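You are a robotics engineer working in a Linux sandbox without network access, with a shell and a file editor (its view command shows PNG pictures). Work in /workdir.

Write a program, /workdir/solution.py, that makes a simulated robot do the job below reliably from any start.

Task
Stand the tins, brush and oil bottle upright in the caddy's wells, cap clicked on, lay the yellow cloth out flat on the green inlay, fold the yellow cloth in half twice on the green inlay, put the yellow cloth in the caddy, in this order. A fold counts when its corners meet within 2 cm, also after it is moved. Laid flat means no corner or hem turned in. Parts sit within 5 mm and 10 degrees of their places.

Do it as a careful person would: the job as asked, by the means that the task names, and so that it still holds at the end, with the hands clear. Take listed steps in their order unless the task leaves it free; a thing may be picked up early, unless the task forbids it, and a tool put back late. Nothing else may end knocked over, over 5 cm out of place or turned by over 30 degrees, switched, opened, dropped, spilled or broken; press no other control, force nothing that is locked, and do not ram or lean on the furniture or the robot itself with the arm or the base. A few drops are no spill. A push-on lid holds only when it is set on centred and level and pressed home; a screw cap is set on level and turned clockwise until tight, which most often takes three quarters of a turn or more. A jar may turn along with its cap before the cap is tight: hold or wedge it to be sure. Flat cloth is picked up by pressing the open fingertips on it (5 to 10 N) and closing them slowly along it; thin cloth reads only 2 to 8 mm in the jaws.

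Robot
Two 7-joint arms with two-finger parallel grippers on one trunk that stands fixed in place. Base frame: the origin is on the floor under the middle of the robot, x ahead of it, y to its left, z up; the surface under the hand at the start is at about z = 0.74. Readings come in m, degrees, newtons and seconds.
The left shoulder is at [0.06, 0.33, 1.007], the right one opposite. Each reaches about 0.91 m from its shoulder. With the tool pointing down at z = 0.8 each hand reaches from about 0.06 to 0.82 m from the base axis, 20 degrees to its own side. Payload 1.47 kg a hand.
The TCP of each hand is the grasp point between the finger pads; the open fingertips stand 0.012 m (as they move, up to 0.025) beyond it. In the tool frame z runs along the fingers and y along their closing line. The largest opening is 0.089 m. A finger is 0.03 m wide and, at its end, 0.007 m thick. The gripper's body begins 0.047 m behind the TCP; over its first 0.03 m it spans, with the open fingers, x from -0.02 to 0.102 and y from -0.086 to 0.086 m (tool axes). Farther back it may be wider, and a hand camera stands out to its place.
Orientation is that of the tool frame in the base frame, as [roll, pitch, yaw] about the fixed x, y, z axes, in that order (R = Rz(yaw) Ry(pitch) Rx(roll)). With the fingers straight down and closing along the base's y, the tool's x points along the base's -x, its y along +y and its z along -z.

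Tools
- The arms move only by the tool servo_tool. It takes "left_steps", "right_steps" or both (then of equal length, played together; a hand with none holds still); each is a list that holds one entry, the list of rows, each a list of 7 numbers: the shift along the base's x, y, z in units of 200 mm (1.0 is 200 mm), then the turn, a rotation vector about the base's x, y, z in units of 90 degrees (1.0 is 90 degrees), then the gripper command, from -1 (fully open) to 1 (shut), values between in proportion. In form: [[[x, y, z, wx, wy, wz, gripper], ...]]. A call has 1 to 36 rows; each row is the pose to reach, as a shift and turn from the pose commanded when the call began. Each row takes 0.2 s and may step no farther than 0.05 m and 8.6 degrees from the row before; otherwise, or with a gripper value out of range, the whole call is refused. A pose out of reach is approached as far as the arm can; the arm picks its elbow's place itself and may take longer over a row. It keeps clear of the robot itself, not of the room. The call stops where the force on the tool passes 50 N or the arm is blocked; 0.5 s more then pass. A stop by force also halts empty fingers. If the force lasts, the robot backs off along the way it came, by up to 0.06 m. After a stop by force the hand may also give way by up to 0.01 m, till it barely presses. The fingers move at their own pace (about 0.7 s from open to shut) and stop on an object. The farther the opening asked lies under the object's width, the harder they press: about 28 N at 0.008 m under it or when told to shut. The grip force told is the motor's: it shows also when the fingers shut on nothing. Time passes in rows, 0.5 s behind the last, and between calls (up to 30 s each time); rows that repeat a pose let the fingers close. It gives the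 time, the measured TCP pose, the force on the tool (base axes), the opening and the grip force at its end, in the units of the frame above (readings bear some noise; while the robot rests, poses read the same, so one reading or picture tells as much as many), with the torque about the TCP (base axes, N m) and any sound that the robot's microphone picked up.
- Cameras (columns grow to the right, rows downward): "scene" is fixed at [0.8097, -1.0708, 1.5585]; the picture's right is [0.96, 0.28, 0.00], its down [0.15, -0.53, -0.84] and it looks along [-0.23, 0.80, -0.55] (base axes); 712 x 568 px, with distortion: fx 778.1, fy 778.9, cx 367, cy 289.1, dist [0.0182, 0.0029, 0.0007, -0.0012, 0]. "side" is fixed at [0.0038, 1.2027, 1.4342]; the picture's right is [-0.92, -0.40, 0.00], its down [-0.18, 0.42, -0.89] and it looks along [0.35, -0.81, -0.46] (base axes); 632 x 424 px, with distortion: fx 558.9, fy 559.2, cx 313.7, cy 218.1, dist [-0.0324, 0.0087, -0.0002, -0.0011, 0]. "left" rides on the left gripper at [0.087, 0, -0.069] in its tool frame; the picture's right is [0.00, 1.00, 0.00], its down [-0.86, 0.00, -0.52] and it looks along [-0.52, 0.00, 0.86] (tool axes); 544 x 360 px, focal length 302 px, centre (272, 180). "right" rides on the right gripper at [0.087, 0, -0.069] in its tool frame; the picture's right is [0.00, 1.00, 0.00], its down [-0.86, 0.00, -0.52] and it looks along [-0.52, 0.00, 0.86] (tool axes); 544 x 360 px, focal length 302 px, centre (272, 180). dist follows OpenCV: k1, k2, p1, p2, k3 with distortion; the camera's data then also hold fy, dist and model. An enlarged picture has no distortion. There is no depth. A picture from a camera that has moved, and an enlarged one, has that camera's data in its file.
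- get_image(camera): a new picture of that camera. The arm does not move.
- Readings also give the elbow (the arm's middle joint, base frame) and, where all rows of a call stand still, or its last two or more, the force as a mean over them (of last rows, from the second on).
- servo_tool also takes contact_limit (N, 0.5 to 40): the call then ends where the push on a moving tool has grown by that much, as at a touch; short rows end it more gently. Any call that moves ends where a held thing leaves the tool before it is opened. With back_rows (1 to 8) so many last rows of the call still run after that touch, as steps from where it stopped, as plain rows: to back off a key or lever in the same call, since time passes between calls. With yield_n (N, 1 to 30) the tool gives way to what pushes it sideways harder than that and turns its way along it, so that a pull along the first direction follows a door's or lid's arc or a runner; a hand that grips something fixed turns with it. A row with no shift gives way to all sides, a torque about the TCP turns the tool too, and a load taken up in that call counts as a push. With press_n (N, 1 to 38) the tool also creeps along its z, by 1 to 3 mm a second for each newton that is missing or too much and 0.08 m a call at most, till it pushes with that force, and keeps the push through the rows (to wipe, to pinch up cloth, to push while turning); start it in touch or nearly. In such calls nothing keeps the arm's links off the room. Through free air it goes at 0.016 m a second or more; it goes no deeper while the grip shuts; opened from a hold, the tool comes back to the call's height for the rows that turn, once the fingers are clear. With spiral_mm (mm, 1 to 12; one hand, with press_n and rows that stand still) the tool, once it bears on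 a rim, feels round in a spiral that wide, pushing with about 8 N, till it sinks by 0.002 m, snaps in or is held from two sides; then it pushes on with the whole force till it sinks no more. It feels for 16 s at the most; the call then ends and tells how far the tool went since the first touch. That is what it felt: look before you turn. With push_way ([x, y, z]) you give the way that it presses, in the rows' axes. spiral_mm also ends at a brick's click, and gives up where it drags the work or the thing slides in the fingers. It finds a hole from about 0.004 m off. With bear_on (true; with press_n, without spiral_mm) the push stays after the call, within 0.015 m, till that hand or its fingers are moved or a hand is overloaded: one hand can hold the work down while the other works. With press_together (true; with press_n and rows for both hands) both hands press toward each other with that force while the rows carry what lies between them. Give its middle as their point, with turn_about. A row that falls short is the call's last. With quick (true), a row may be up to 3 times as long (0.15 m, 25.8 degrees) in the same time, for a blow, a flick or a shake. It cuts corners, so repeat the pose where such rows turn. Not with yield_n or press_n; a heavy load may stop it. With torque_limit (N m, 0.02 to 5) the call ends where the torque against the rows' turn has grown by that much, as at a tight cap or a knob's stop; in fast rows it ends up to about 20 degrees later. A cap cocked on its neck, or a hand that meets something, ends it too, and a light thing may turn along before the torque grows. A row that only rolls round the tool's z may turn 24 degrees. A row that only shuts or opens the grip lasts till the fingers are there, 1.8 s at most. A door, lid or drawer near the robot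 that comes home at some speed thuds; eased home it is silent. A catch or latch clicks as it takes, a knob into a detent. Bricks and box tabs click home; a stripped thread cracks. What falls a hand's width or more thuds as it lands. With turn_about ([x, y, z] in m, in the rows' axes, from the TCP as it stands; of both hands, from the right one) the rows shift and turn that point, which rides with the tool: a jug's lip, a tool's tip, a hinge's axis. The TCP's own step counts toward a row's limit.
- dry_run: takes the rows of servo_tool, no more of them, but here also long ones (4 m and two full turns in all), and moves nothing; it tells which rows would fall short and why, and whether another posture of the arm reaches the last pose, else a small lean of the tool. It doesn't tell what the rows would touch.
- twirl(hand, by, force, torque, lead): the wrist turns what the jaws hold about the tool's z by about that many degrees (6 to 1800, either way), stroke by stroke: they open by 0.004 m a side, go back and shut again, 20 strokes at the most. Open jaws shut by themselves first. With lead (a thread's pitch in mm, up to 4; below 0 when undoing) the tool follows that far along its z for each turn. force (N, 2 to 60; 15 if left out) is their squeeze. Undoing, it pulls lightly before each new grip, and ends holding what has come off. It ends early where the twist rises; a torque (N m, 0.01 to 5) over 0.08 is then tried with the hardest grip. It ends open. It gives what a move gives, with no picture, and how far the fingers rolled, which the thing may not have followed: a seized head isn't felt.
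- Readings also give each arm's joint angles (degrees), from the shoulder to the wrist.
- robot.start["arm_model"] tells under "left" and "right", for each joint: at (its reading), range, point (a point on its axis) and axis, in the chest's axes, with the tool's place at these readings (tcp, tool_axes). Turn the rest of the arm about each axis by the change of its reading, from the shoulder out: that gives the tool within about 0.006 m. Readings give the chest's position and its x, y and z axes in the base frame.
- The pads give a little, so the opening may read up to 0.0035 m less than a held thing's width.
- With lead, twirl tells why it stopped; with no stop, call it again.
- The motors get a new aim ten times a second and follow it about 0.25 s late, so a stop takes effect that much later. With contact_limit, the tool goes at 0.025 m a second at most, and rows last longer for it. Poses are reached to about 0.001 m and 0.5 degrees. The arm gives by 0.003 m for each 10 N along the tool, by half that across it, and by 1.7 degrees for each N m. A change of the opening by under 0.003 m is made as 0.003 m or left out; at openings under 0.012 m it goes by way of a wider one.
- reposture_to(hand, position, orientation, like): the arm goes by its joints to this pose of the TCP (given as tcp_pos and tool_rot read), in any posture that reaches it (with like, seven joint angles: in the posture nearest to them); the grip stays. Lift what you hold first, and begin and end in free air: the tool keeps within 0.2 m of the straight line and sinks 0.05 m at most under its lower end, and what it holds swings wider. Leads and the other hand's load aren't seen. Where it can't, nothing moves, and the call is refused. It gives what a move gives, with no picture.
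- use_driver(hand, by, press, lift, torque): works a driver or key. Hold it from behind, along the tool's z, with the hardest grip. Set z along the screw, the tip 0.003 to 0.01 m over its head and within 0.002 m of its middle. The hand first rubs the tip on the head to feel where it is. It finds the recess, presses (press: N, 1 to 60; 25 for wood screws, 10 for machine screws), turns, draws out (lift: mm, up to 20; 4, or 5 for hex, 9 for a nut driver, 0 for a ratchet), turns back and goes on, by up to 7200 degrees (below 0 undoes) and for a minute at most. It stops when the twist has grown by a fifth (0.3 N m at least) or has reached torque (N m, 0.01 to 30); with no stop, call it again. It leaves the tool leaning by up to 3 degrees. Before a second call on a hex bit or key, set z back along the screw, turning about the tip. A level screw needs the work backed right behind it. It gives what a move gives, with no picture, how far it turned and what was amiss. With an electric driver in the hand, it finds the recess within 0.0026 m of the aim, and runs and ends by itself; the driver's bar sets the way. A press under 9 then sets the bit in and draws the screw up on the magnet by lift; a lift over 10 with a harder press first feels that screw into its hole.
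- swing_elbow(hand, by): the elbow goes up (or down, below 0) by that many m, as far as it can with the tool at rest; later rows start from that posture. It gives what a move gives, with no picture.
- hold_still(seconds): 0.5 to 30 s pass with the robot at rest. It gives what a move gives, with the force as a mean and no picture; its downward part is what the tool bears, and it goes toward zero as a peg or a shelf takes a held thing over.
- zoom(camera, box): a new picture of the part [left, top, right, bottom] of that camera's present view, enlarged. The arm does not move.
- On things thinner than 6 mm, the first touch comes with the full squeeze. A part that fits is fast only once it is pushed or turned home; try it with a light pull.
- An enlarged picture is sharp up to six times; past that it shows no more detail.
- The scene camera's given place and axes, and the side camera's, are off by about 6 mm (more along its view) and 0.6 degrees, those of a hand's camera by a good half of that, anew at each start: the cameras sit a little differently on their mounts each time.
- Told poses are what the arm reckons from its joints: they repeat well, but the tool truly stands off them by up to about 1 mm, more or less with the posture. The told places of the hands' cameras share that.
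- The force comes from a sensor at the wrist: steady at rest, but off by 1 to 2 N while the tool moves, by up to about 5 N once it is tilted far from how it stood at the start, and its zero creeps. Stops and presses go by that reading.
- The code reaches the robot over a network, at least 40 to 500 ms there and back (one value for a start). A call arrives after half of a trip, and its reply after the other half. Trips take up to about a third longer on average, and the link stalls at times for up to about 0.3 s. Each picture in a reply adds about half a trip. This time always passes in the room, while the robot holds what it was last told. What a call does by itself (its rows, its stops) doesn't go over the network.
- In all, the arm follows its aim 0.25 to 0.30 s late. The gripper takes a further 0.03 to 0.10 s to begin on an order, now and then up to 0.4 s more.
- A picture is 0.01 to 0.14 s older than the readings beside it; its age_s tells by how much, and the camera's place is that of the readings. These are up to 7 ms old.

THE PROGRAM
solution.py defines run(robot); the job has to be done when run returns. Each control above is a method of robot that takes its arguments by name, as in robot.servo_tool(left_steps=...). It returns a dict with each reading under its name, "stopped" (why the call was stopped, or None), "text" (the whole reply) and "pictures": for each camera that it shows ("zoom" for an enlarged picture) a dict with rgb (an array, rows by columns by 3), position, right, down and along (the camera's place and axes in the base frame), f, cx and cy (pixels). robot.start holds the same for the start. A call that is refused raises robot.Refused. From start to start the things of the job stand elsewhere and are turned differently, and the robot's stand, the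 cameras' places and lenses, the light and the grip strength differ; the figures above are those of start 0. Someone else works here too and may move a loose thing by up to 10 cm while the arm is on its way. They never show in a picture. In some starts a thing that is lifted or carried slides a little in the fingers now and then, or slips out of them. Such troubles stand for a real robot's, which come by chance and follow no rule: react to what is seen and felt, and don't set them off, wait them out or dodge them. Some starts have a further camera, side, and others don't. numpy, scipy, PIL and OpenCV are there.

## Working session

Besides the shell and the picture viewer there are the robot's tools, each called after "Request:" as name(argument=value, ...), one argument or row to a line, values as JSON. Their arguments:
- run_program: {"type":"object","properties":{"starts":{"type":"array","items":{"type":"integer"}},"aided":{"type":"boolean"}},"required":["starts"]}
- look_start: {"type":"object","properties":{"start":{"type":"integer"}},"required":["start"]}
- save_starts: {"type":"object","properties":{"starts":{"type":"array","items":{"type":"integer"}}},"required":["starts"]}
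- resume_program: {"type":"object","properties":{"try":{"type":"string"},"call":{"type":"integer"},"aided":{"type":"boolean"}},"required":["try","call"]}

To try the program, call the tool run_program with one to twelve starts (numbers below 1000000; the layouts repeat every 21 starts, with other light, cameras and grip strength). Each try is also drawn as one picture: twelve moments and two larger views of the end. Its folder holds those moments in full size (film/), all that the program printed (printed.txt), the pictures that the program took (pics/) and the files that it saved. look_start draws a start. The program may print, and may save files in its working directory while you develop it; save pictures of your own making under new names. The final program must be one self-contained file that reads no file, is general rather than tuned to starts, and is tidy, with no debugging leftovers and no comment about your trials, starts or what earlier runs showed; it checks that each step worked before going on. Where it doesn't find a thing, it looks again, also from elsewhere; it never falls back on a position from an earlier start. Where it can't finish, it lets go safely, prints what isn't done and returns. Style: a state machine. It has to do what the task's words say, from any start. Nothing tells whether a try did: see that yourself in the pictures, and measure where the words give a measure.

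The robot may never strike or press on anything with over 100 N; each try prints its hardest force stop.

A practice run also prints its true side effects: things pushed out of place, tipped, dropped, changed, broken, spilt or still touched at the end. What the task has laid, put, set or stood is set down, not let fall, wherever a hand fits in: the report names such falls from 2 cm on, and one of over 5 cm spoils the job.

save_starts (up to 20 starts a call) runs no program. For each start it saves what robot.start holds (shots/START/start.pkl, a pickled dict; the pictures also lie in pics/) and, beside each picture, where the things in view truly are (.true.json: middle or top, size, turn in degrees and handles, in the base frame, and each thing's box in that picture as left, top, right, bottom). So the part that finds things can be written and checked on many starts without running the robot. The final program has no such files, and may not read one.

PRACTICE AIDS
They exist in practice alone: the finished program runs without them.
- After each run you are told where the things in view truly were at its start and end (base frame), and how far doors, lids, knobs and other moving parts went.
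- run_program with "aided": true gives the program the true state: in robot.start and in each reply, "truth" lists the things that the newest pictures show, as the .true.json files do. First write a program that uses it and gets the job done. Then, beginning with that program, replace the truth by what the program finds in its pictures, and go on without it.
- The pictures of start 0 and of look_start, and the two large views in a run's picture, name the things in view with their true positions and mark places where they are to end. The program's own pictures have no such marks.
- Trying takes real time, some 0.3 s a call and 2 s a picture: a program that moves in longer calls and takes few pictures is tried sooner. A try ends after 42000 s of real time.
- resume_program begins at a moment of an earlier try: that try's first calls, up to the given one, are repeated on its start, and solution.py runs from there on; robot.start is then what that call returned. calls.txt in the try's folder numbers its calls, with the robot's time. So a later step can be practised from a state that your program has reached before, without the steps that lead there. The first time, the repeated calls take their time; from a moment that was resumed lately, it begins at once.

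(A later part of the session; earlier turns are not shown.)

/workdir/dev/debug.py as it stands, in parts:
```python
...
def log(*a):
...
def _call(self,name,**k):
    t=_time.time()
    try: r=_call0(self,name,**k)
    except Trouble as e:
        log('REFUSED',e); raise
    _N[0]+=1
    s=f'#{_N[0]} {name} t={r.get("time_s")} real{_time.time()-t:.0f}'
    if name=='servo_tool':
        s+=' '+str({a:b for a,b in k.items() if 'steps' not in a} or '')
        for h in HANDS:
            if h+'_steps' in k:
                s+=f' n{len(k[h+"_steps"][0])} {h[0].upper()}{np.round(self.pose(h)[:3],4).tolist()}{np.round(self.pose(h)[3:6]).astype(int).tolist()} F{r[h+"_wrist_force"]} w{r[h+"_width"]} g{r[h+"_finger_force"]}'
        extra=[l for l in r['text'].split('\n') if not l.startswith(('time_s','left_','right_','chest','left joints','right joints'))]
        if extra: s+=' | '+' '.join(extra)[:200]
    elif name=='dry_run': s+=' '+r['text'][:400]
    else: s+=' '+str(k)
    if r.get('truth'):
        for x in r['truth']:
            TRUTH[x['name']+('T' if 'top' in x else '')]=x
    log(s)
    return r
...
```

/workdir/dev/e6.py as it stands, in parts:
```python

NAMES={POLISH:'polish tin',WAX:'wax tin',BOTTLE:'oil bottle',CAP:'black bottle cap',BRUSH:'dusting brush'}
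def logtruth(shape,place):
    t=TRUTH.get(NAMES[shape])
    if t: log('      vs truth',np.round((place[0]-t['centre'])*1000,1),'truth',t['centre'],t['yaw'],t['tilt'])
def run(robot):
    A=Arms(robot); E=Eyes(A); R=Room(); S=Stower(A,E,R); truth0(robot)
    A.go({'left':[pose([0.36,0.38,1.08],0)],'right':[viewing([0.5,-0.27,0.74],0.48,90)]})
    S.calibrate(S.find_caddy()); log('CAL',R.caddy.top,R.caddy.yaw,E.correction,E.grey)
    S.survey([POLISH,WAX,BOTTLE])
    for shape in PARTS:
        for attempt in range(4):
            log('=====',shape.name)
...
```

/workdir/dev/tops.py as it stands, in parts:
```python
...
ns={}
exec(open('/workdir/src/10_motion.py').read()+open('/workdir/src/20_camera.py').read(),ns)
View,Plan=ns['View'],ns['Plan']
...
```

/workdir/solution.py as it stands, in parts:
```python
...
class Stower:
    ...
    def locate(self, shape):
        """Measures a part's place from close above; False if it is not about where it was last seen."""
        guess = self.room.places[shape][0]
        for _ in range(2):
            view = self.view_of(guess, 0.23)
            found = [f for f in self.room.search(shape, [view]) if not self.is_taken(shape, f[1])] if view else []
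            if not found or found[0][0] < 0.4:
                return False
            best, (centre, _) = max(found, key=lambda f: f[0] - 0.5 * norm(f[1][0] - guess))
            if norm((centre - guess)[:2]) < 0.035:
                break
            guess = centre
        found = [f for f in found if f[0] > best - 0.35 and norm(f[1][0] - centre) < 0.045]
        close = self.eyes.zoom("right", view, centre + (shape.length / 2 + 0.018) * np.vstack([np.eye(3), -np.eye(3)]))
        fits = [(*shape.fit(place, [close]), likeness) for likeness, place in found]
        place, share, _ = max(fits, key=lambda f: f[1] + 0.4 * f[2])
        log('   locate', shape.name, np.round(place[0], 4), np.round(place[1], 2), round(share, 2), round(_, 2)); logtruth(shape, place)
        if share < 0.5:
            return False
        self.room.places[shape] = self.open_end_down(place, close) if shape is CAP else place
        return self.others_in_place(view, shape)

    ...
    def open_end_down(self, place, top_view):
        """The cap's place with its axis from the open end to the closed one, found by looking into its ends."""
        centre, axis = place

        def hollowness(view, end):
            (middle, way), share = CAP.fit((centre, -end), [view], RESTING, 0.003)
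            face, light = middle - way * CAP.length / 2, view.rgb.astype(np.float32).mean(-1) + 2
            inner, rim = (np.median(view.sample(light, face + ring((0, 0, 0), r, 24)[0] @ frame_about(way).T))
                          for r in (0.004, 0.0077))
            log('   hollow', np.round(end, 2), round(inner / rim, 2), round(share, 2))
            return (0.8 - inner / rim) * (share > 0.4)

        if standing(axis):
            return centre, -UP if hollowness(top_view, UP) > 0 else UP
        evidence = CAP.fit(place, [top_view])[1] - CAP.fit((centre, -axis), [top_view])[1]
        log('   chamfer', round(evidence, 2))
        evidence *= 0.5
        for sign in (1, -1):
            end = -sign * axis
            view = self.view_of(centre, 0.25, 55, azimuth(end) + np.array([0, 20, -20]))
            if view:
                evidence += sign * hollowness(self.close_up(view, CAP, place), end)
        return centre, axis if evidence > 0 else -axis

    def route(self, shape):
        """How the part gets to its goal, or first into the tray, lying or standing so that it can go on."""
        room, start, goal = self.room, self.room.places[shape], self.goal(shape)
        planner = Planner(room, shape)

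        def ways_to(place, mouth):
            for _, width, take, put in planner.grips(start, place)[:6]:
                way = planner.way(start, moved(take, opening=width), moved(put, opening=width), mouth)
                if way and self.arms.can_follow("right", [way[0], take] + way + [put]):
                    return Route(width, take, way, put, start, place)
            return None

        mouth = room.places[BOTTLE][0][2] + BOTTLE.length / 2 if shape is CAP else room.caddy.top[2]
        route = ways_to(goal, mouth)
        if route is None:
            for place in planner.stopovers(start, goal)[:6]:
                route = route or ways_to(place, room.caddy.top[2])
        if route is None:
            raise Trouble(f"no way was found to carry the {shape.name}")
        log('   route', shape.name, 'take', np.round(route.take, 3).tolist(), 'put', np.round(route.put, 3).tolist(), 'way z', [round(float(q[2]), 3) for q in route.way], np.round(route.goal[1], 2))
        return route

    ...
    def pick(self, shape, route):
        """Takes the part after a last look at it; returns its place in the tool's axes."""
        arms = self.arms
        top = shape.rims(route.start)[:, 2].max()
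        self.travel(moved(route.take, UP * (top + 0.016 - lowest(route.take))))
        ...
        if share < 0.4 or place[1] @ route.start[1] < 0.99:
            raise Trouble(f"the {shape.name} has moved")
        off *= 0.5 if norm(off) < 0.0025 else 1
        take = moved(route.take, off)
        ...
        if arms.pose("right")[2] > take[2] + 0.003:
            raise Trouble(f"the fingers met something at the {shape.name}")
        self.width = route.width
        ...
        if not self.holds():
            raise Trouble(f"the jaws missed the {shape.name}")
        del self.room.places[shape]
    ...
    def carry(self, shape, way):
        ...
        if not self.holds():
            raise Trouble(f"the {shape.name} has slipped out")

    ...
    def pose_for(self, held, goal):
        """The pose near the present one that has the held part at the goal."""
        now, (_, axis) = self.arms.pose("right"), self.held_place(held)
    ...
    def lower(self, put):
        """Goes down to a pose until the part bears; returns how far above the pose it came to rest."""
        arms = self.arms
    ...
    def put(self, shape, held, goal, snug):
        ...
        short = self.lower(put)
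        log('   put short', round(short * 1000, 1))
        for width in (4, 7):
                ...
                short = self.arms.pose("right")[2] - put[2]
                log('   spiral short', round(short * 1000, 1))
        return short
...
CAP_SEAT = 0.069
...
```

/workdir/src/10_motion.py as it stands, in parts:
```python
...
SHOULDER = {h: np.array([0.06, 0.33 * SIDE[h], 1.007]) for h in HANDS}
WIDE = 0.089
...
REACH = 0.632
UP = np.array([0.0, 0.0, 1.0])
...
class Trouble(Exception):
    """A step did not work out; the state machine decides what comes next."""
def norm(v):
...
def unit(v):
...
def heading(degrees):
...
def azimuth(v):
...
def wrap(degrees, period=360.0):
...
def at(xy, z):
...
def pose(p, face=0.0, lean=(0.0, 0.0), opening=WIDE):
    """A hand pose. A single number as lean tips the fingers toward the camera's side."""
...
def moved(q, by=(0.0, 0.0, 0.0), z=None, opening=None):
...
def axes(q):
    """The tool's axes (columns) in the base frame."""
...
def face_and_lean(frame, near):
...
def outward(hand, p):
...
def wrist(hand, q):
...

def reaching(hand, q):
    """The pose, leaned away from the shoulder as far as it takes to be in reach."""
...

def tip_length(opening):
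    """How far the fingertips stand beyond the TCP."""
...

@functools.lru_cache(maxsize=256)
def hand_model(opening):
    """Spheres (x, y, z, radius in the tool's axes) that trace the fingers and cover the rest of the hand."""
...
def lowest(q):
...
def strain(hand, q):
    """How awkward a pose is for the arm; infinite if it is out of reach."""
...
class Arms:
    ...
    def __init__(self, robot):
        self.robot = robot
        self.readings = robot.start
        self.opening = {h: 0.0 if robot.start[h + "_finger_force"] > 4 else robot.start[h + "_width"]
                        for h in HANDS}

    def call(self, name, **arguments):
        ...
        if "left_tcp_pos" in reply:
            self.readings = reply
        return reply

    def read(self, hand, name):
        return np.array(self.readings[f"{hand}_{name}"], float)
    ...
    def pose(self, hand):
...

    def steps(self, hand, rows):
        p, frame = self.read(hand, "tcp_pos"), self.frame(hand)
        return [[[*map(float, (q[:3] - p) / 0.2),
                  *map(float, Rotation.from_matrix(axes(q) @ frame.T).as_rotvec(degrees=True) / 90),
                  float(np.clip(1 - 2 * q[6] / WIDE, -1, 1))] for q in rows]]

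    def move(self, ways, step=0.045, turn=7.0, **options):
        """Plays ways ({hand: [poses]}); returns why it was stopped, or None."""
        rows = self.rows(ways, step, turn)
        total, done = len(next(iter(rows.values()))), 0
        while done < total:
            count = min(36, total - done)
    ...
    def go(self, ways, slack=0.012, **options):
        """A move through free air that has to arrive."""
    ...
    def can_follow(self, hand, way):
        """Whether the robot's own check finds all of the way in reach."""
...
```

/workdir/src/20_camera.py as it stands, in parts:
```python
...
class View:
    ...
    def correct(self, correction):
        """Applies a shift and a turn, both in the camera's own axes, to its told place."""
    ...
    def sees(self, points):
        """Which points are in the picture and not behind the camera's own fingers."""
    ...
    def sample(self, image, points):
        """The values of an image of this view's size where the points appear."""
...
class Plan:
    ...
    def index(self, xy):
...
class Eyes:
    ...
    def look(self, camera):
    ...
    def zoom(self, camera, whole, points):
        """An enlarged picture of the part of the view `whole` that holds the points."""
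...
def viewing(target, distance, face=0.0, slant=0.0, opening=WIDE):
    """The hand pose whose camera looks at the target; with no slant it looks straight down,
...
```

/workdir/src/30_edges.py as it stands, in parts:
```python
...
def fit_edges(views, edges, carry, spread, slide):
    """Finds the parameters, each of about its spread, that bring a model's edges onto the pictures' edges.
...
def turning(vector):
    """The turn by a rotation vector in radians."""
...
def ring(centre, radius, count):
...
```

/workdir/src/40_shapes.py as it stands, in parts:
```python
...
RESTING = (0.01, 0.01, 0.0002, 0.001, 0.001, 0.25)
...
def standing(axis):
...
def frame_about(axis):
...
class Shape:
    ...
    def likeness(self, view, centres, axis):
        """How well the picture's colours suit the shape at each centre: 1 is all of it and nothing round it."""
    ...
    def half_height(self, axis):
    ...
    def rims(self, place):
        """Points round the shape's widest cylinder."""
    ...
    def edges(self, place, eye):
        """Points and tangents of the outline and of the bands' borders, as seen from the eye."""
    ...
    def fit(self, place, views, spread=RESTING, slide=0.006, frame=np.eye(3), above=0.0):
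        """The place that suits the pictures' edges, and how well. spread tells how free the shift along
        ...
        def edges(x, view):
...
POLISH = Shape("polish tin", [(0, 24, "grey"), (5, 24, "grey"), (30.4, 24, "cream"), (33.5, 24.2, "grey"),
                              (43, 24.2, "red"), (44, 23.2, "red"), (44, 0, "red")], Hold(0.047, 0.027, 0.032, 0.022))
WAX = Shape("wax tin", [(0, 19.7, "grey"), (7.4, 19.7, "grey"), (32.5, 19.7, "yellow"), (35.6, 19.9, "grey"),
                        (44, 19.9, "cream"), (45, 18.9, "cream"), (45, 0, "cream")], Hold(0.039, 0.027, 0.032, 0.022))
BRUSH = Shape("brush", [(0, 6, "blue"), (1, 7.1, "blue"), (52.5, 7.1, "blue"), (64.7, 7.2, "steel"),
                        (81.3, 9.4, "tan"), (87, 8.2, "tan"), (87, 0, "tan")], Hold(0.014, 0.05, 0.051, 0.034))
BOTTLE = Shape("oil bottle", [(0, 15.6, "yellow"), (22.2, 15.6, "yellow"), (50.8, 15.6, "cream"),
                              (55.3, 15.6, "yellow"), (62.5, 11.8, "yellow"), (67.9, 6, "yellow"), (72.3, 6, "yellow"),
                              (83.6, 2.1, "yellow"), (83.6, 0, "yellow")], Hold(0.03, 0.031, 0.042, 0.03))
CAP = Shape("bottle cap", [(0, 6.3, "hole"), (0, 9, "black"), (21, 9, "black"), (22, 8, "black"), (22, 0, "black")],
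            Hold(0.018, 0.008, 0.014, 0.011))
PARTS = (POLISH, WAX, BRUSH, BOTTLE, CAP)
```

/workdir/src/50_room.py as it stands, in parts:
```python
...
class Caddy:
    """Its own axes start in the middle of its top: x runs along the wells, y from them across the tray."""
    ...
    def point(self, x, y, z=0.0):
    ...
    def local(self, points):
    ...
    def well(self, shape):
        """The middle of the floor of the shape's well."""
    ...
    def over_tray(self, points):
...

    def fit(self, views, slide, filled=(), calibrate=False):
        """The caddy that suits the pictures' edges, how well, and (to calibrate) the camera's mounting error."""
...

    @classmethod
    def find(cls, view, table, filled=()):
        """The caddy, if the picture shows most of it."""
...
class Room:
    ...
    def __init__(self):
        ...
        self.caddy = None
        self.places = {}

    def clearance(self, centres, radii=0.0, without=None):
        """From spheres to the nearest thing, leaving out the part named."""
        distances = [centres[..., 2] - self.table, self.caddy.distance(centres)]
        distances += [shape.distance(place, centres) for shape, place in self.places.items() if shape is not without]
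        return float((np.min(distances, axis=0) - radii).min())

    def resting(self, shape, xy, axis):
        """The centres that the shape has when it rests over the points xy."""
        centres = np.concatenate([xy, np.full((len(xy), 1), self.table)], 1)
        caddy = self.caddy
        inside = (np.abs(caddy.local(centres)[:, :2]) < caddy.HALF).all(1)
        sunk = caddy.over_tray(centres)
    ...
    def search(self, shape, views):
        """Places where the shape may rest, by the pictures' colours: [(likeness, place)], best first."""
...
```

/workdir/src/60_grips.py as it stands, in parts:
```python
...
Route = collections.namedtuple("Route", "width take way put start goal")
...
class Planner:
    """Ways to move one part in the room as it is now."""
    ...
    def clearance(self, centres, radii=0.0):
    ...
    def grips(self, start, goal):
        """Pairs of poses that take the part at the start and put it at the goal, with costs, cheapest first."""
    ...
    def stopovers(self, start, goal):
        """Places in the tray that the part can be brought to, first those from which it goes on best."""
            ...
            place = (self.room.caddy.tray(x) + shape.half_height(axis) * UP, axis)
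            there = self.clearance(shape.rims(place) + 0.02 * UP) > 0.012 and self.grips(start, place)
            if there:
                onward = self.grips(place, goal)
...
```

```bash
cd /workdir && python3 - <<'E'
import re
p='src/10_motion.py'; s=open(p).read()
old=s[s.index("    def steps(self, hand, rows):"):s.index("    def move(self, ways")]
new='''    def steps(self, hand, rows):
        """The rows in the servo's units; each turn is told the way round that follows on from the last."""
        p, frame = self.read(hand, "tcp_pos"), self.frame(hand)
        steps, last = [], np.zeros(3)
        for q in rows:
            turn = Rotation.from_matrix(axes(q) @ frame.T).as_rotvec(degrees=True)
            last = min(turn, turn - 360 * unit(turn), key=lambda t: norm(t - last))
            steps.append([float(v) for v in (*(q[:3] - p) / 0.2, *last / 90, np.clip(1 - 2 * q[6] / WIDE, -1, 1))])
        return [steps]

'''
s=s.replace(old,new)
s=s.replace('''        self.readings = robot.start
''','''        self.readings = robot.start
        self.snaps = 0
''')
s=s.replace('''            self.readings = reply
        return reply
''','''            self.readings = reply
            self.snaps += any("heard" in line and "snap" in line for line in reply["text"].splitlines())
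        return reply
''')
open(p,'w').write(s)

p='src/50_room.py'; s=open(p).read()
old=s[s.index("    def fit(self, views, slide, filled=(), calibrate=False):"):s.index("    @classmethod")]
new='''    def fit(self, views, slide, filled=(), spread=None):
        """The caddy that suits the pictures' edges, and how well. A spread for the caddy's shift and turn
        that goes on with one for the camera's shift and turn also gives the camera's mounting error."""
        points, tangents = self.edges(filled)

        def carry(x, view, p):
            if len(x) > 4:
                view.correct(x[4:])
            return self.top + x[:3] + p @ (turning(x[3] * UP) @ self.frame).T

        x, share = fit_edges(views, lambda *_: (points, tangents @ self.frame.T), carry,
                             spread or (slide, slide, 0.0002, 4 * slide), slide)
        return Caddy(self.top + x[:3], self.yaw + np.degrees(x[3])), share, x[4:]

'''
s=s.replace(old,new)
s=s.replace('''        self.places = {}

''','''        self.places = {}
        self.stowed = []

    def goal(self, shape):
        if shape is CAP:
            return self.goal(BOTTLE)[0] + UP * (CAP_SEAT - BOTTLE.length / 2 + CAP.length / 2), UP
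        return self.caddy.well(shape) + UP * shape.length / 2, UP

    def set_caddy(self, caddy):
        self.caddy = caddy
        self.places.update({shape: self.goal(shape) for shape in self.stowed})

''',1)
open(p,'w').write(s)

p='src/40_shapes.py'; s=open(p).read()
s=s.replace("PARTS = (","CAP_SEAT = 0.067\nPARTS = (")
open(p,'w').write(s)

p='src/60_grips.py'; s=open(p).read()
s=s.replace('''            there = self.clearance(shape.rims(place) + 0.02 * UP) > 0.012 and self.grips(start, place)
''','''            other = norm(place[0] - start[0]) > 0.03 or axis @ start[1] < 0.95
            there = other and self.clearance(shape.rims(place) + 0.02 * UP) > 0.012 and self.grips(start, place)
''')
open(p,'w').write(s)
E
cat > src/55_scout.py <<'E'


# ----------------------------------------------------------------------------
# Looking about with the hands' cameras
# ----------------------------------------------------------------------------

class Scout:
    PARKED = {"left": pose((0.36, 0.38, 1.08)), "right": pose((0.36, -0.38, 1.08))}
    LOOKOUTS = (((0.55, -0.27), 90), ((0.47, -0.2), 0), ((0.42, -0.33), -90),
                ((0.5, 0.0), 60), ((0.72, -0.3), 0), ((0.7, 0.0), 20))
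    MOUNTING = (0.003, 0.003, 0.006, 0.006, 0.006, 0.006)

    def __init__(self, arms, eyes, room):
        self.arms, self.eyes, self.room = arms, eyes, room

    def travel(self, goals, height=0.11, via=None):
        """Takes one or both hands to poses, over the top of everything on the table."""
        def raised(q):
            return moved(q, UP * max(0, self.room.table + height - lowest(q)))

        starts = {h: self.arms.pose(h) for h in goals}
        stations = [{h: raised(poses[h]) for h in goals} for poses in (starts, via, goals) if poses]
        way = stations[:1] * 2 if any(stations[0][h][2] > starts[h][2] + 0.005 for h in goals) else []
        for a, b in zip(stations, stations[1:]):
            count = max(int(max(norm(b[h][:3] - a[h][:3]) / 0.13, norm(b[h][3:6] - a[h][3:6]) / 40)) + 1 for h in goals)
            way += [{h: raised(a[h] + (b[h] - a[h]) * k / count) for h in goals} for k in range(1, count + 1)]
        if any(stations[-1][h][2] > goals[h][2] for h in goals):
            way += [stations[-1], goals]
        self.arms.go({h: [poses[h] for poses in way] for h in goals})

    def park(self, *hands):
        self.travel({h: self.PARKED[h] for h in hands})

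    def view_of(self, hand, target, distance, slants=(0, -15, -30), faces=range(-135, 136, 15)):
        """Goes to the handiest pose that looks at the target and takes a picture; None if there is none."""
        now, options = self.arms.pose(hand), []
        for (rank, slant), face in itertools.product(enumerate(slants), faces):
            q = viewing(target, distance, wrap(face), slant)
            q[2] += max(0, self.room.table + 0.105 - lowest(q))
            options.append((strain(hand, q) + rank + abs(q[3] - now[3]) / 400 + abs(q[3]) / 300, q))
        for _, q in sorted((o for o in options if o[0] < np.inf), key=lambda o: o[0])[:3]:
            try:
                self.travel({hand: q})
            except Trouble:
                continue
            return self.eyes.look(hand)
        return None

    def lookout(self, k):
        xy, face = self.LOOKOUTS[k]
        return self.view_of("right", at(xy, self.room.table), 0.48, (0,), (face, face / 2))

    def find_caddy(self):
        """Looks until the caddy shows; returns it with the picture."""
        for k in range(len(self.LOOKOUTS)):
            view = self.lookout(k)
            caddy = view and Caddy.find(view, self.room.table, self.room.stowed)
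            if caddy:
                return caddy, view
        raise Trouble("the caddy was not found")

    def measure_caddy(self):
        """Measures the caddy's place from several sides; the first time, also the table's height
        and the right camera's mounting error."""
        room = self.room
        caddy, first = self.find_caddy()
        views = [self.view_of("right", caddy.point(0, -0.07), 0.27, slants, faces)
                 for slants, faces in (((31, 15), (130, 110)), ((0,), (0,)), ((31, 15), (-130, -110)))]
        views = [first] + [view for view in views if view]
        known = "right" in self.eyes.correction
        spread = None if known else (0.014, 0.014, 0.008, 0.05) + self.MOUNTING
        caddy, share, correction = caddy.fit(views, 0.014, room.stowed, spread)
        log('   caddy', caddy.top, caddy.yaw, share, correction)
        if share < 0.5 or len(views) < 3:
            raise Trouble("the views of the caddy do not agree")
        room.set_caddy(caddy)
        if not known:
            room.table = caddy.top[2] - caddy.HEIGHT
            self.adjust("right", correction, first)

    def calibrate_left(self):
        """Learns the left camera's mounting error from views of the caddy."""
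        caddy = self.room.caddy
        faces = outward("left", caddy.top) + np.array([0, -15, 15])
        views = [self.view_of("left", caddy.point(0, 0.03), distance, (-20, -30, -40, -50), faces)
                 for distance in (0.45, 0.3)]
        views = [view for view in views if view]
        if views:
            _, share, correction = caddy.fit(views, 0.014, self.room.stowed, (0.0002,) * 4 + self.MOUNTING)
            log('   left', len(views), share, correction)
            if share > 0.45:
                return self.adjust("left", correction, views[0])
        raise Trouble("the left camera does not find the caddy where the right one did")

    def adjust(self, hand, correction, view):
        """Keeps a camera's mounting error, and the colour that it gives the table beside the caddy."""
        caddy = self.room.caddy
        beside = np.array([caddy.point(x, y, -caddy.HEIGHT) for x in (-0.2, -0.17, -0.145, 0.145, 0.17, 0.2)
                           for y in np.linspace(-0.12, 0.12, 13)])
        self.eyes.grey[hand] = np.median(view.sample(view.rgb, beside[view.sees(beside)]), axis=0)
        self.eyes.correction[hand] = correction

    def caddy_stands(self, view, least=0.45, slack=0.003):
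        """Whether the picture shows the caddy where it was measured."""
        caddy, share, _ = self.room.caddy.fit([view], 0.004, self.room.stowed)
        log('   caddy check', np.round((caddy.top - self.room.caddy.top) * 1000, 1), round(caddy.yaw - self.room.caddy.yaw, 2), round(share, 2))
        return share > least and norm(caddy.top - self.room.caddy.top) < slack
E
cat > src/65_stower.py <<'E'


# ----------------------------------------------------------------------------
# Finding, taking and putting the parts with the right hand
# ----------------------------------------------------------------------------

class Stower:
    def __init__(self, scout):
        self.scout, self.arms, self.eyes, self.room = scout, scout.arms, scout.eyes, scout.room
        self.route = None

    def close_up(self, view, shape, place):
        return self.eyes.zoom("right", view, place[0] + (shape.rims(place) - place[0]) * (1 + 0.024 / shape.length))

    def survey(self, wanted):
        """Looks over the table from more and more places until the wanted part is made out."""
        room = self.room
        views, loose = [], [shape for shape in PARTS if shape not in room.stowed]
        for k in range(len(Scout.LOOKOUTS)):
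            view = self.scout.lookout(k)
            if view and not views and not self.scout.caddy_stands(view):
                self.scout.measure_caddy()
            views = views[-1:] + [view] if view else views
            if view is None or len(views) < 2:
                continue
            for shape in list(loose):
                found = self.candidates(shape, views)
                log('   survey', k, shape.name, [(round(f[0], 2), np.round(f[1][0], 3).tolist()) for f in found[:1]])
                if found and found[0][0] > 0.5:
                    room.places[shape] = found[0][1]
                    loose.remove(shape)
                else:
                    room.places.pop(shape, None)
            if wanted not in loose:
                return
        raise Trouble(f"the {wanted.name} was not found")

    def candidates(self, shape, views):
        """Places where the part may rest, but for those in another part or in the dark of an empty well."""
        room = self.room
        wells = [room.caddy.well(owner) for owner in Caddy.WELLS if owner not in room.stowed] if shape is CAP else []
        return [(likeness, place) for likeness, place in room.search(shape, views)
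                if all(other.distance(p, place[0]) > 0 for other, p in room.places.items() if other is not shape)
                and all(norm((well - place[0])[:2]) > 0.012 for well in wells)]

    def locate(self, shape):
        """Measures a part's place from close above; False if it is not about where it was last seen."""
        guess = self.room.places[shape][0]
        for _ in range(2):
            view = self.scout.view_of("right", guess, 0.23)
            found = self.candidates(shape, [view]) if view else []
            if not found or found[0][0] < 0.4:
                return False
            best, (centre, _) = max(found, key=lambda f: f[0] - 0.5 * norm(f[1][0] - guess))
            if norm((centre - guess)[:2]) < 0.035:
                break
            guess = centre
        found = [f for f in found if f[0] > best - 0.35 and norm(f[1][0] - centre) < 0.045]
        close = self.eyes.zoom("right", view, centre + (shape.length / 2 + 0.018) * np.vstack([np.eye(3), -np.eye(3)]))
        fits = [(*shape.fit(place, [close], above=self.hidden_below(place)), likeness) for likeness, place in found]
        place, share, _ = max(fits, key=lambda f: f[1] + 0.4 * f[2])
        log('   locate', shape.name, np.round(place[0], 4), np.round(place[1], 2), round(share, 2), round(_, 2)); logtruth(shape, place)
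        if share < 0.5:
            return False
        self.room.places[shape] = self.open_end_down(place, close) if shape is CAP else place
        return self.others_in_place(view, shape)

    def hidden_below(self, place):
        caddy = self.room.caddy
        in_block = (np.abs(caddy.local(place[0])[:2]) < caddy.HALF).all() and not caddy.over_tray(place[0])
        return caddy.top[2] if in_block else 0.0

    def others_in_place(self, view, shape):
        """Whether the taller loose parts that the picture shows are still where they were."""
        return all(other.likeness(view, centre[None], axis)[0] > 0.15
                   for other, (centre, axis) in self.room.places.items()
                   if other is not shape and other not in self.room.stowed and other.half_height(axis) > 0.012
                   and view.sees(other.rims((centre, axis))).all())

    def open_end_down(self, place, top_view):
        """The cap's place with its axis from the open end to the closed one, found by looking into its ends."""
        centre, axis = place

        def hollowness(view, end):
            (middle, way), share = CAP.fit((centre, -end), [view], RESTING, 0.003)
            face, light = middle - way * CAP.length / 2, view.rgb.astype(np.float32).mean(-1) + 2
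            inner, rim = (np.median(view.sample(light, face + ring((0, 0, 0), r, 24)[0] @ frame_about(way).T))
                          for r in (0.004, 0.0077))
            log('   hollow', np.round(end, 2), round(inner / rim, 2), round(share, 2))
            return (0.75 - inner / rim) * (share > 0.4)

        if standing(axis):
            return centre, -UP if hollowness(top_view, UP) > 0 else UP
        evidence = 0.5 * (CAP.fit(place, [top_view])[1] - CAP.fit((centre, -axis), [top_view])[1])
        log('   chamfer', round(evidence, 2))
        for sign in (1, -1) if evidence > 0 else (-1, 1):
            end = -sign * axis
            view = abs(evidence) < 0.3 and self.scout.view_of("right", centre, 0.25, (55, 45),
                                                              azimuth(end) + np.array([0, 20, -20]))
            if view:
                evidence += sign * hollowness(self.close_up(view, CAP, place), end)
        return centre, axis if evidence > 0 else -axis

    def plan(self, shape):
        """How the part gets to its goal, or first into the tray, lying or standing so that it can go on."""
        room, start, goal = self.room, self.room.places[shape], self.room.goal(shape)
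        planner = Planner(room, shape)

        def route_to(place, mouth):
            for _, width, take, put in planner.grips(start, place)[:10]:
                way = planner.way(start, moved(take, opening=width), moved(put, opening=width), mouth)
                if way and self.arms.can_follow("right", [way[0], take] + way + [put]):
                    return Route(width, take, way, put, start, place)
            return None

        route = route_to(goal, room.goal(BOTTLE)[0][2] + BOTTLE.length / 2 if shape is CAP else room.caddy.top[2])
        if route is None:
            for place in planner.stopovers(start, goal)[:6]:
                route = route or route_to(place, room.caddy.top[2])
        if route is None:
            raise Trouble(f"no way was found to carry the {shape.name}")
        log('   route', shape.name, 'take', np.round(route.take, 3).tolist(), 'put', np.round(route.put, 3).tolist(), 'way z', [round(float(q[2]), 3) for q in route.way], np.round(route.goal[1], 2))
        self.route = route

    def holds(self):
        return (self.route is not None and -0.005 < self.arms.width("right") - self.route.width < 0.004
                and self.arms.read("right", "finger_force") > 4)

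    def pick(self, shape):
        """Takes the part after a last look at it; returns its place in the tool's axes."""
        arms, route = self.arms, self.route
        top = shape.rims(route.start)[:, 2].max()
        self.scout.travel({"right": moved(route.take, UP * (top + 0.016 - lowest(route.take)))})
        close = self.close_up(self.eyes.look("right"), shape, route.start)
        place, share = shape.fit(route.start, [close], above=self.hidden_below(route.start))
        off = at((place[0] - route.start[0])[:2], 0)
        log('   hover', np.round(off * 1000, 1), round(np.degrees(np.arccos(min(1, place[1] @ route.start[1]))), 1), round(share, 2))
        if share < 0.4 or place[1] @ route.start[1] < 0.99:
            raise Trouble(f"the {shape.name} has moved")
        off *= 0.5 if norm(off) < 0.0025 else 1
        take = moved(route.take, off)
        arms.move({"right": [moved(arms.pose("right"), off), take]}, step=0.005, contact_limit=5)
        if arms.pose("right")[2] > take[2] + 0.003:
            raise Trouble(f"the fingers met something at the {shape.name}")
        arms.move({"right": [moved(take, opening=route.width - 0.008)] * 2})
        if not self.holds():
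            raise Trouble(f"the jaws missed the {shape.name}")
        del self.room.places[shape]
        frame = arms.frame("right")
        return (route.start[0] + off - arms.read("right", "tcp_pos")) @ frame, route.start[1] @ frame

    def carry(self, shape):
        way = [moved(q, opening=self.arms.opening["right"]) for q in self.route.way]
        self.arms.go({"right": way[:1] * 2 + way[1:]}, step=0.025, turn=6)
        if not self.holds():
            raise Trouble(f"the {shape.name} has slipped out")

    def held_place(self, held):
        frame = self.arms.frame("right")
        return self.arms.read("right", "tcp_pos") + frame @ held[0], frame @ held[1]

    def regard_held(self, shape, held):
        """The part's place in the tool's axes as the camera shows it now."""
        frame, place = self.arms.frame("right"), self.held_place(held)
        close = self.close_up(self.eyes.look("right"), shape, place)
        seen, share = shape.fit(place, [close], (0.004, 0.0002, 0.006, 0.002, 0.12, 0.002), 0.008, frame)
        shift, tilt = seen[0] - place[0], np.degrees(np.arccos(min(1, seen[1] @ place[1])))
        log('   held', np.round(shift @ frame * 1000, 1), round(tilt, 1), round(share, 2)); logtruth(shape, place); logtruth(shape, seen)
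        if share < 0.5 or (norm(shift) < 0.002 and tilt < 3):
            return held
        return (seen[0] - self.arms.read("right", "tcp_pos")) @ frame, seen[1] @ frame

    def pose_for(self, held, goal):
        """The pose near the present one that has the held part at the goal."""
        now, (_, axis) = self.arms.pose("right"), self.held_place(held)
        frame = turning(np.cross(axis, goal[1])) @ self.arms.frame("right")
        face, lean = face_and_lean(frame, now[3])
        return pose(goal[0] - frame @ held[0], face, lean, now[6])

    def lower(self, put):
        """Goes down to a pose until the part bears; returns how far above the pose it came to rest."""
        arms = self.arms
        arms.move({"right": [moved(put, z=arms.pose("right")[2])]}, step=0.005)
        arms.move({"right": [moved(put, -0.0015 * UP)]}, step=0.004, contact_limit=4)
        return arms.pose("right")[2] - put[2]

    def put(self, shape, held, goal):
        """Lowers the held part onto the goal; into a well it feels its way if it lands on the rim."""
        arms, put = self.arms, self.pose_for(held, goal)
        short = self.lower(put)
        log('   put short', round(short * 1000, 1))
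        for width in (4, 7) if shape is not CAP and not self.room.caddy.over_tray(goal[0]) else ():
            if short > 0.009 and self.holds():
                arms.move({"right": [arms.pose("right")] * 2}, press_n=8, push_way=[0, 0, -1], spiral_mm=width)
                if arms.pose("right")[2] - put[2] < short - 0.0015:
                    self.lower(moved(arms.pose("right"), z=put[2]))
                short = arms.pose("right")[2] - put[2]
                log('   spiral short', round(short * 1000, 1))
        if not self.holds():
            raise Trouble(f"the {shape.name} has slipped out")
        if short > 0.009:
            raise Trouble(f"the {shape.name} does not go home")
        self.let_go()
        self.room.places[shape] = goal

    def let_go(self):
        """Opens the jaws a little and draws them straight up."""
        arms = self.arms
        here = moved(arms.pose("right"), opening=max(arms.opening["right"], arms.width("right") + 0.012))
        arms.move({"right": [here, here]})
        self.route = None
        arms.go({"right": [moved(here, 0.012 * UP), moved(here, UP * max(0.02, self.room.table + 0.11 - lowest(here)))]},
                step=0.02)

    def put_back(self):
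        """Sets what the hand holds down where it was taken."""
        arms = self.arms
        take = moved(self.route.take, opening=arms.opening["right"])
        self.scout.travel({"right": moved(take, 0.03 * UP)}, height=0.15)
        self.lower(moved(take, -0.004 * UP))
        self.let_go()

    def is_home(self, shape):
        """Looks whether the part stands upright at its goal, with the caddy where it was."""
        goal = self.room.goal(shape)
        view = self.scout.view_of("right", goal[0], 0.24, (35, 20, -25))
        if view is None:
            return False
        spread = (0.003, 0.003, 0.003 if shape is CAP else 0.0005, 0.05, 0.05, 0.05)
        (centre, axis), share = shape.fit(goal, [self.close_up(view, shape, goal)], spread, above=self.hidden_below(goal))
        log('   CHECK', np.round((centre - goal[0]) * 1000, 1), np.round(axis, 3), share); logtruth(shape, (centre, axis))
        return (share > 0.5 and norm(centre - goal[0]) < 0.0045 and axis[2] > np.cos(np.radians(8))
                and self.scout.caddy_stands(view, 0.3, 0.005))

    def press_cap(self):
        """Presses the cap with the shut fingertips, harder and harder, until it is heard to snap."""
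        arms, top = self.arms, self.room.goal(CAP)[0] + UP * CAP.length / 2
        over = by_tip("right", top + 0.015 * UP, 0.0)
        self.scout.travel({"right": over})
        if not arms.move({"right": [moved(over, -0.022 * UP)]}, step=0.003, contact_limit=3):
            raise Trouble("the fingers did not meet the cap")
        before = arms.snaps
        for force in (10, 19, 28, 38, 38):
            if arms.snaps == before:
                eased = moved(arms.pose("right"), at(np.clip(0.0005 * arms.force("right")[:2], -0.003, 0.003), 0))
                arms.move({"right": [eased] * 6}, press_n=force, push_way=[0, 0, -1])
        arms.shift("right", 0.05 * UP)
        return arms.snaps > before
E
python3 - <<'E'
p='/workdir/src/10_motion.py'; s=open(p).read()
old=s[s.index("def reaching(hand, q):"):s.index("def tip_length")]
s=s.replace(old,'')
s=s.replace('''@functools.lru_cache(maxsize=256)
def hand_model''','''def by_tip(hand, tip, face, lean=(0.0, 0.0)):
    """The pose that has the shut fingertips at a point, leaned on away from the shoulder until it is in reach."""
    q = pose(tip, face, lean, 0.0)
    while True:
        q[:3] = tip - tip_length(0.0) * axes(q)[:, 2]
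        if norm(wrist(hand, q) - SHOULDER[hand]) < REACH - 0.004 or norm(q[4:6]) > 80:
            return q
        q[4:6] += heading(outward(hand, tip))


@functools.lru_cache(maxsize=256)
def hand_model''')
open(p,'w').write(s)
p='/workdir/dev/debug.py'; s=open(p).read()
s+='''
NAMES={POLISH:'polish tin',WAX:'wax tin',BOTTLE:'oil bottle',CAP:'black bottle cap',BRUSH:'dusting brush'}
def logtruth(shape,place):
    t=TRUTH.get(NAMES[shape])
    if t: log('      vs truth',np.round((place[0]-t['centre'])*1000,1),'truth',t['centre'],t['yaw'],t['tilt'])
_K=[0]
def keep(tag,*things):
    _pickle.dump((things,TRUTH.get('yellow cloth')),open(f'k{_K[0]:02d}_{tag}.pkl','wb')); log('   kept',_K[0],tag); _K[0]+=1
def bare(v):
    return {k:x for k,x in v.__dict__.items() if k not in ('tones','colours','clear')}
'''
s=s.replace("'left_','right_','chest','left joints','right joints'","'left_','right_','chest','left joints','right joints'")
open(p,'w').write(s)
E
```

```text
(no output)
```

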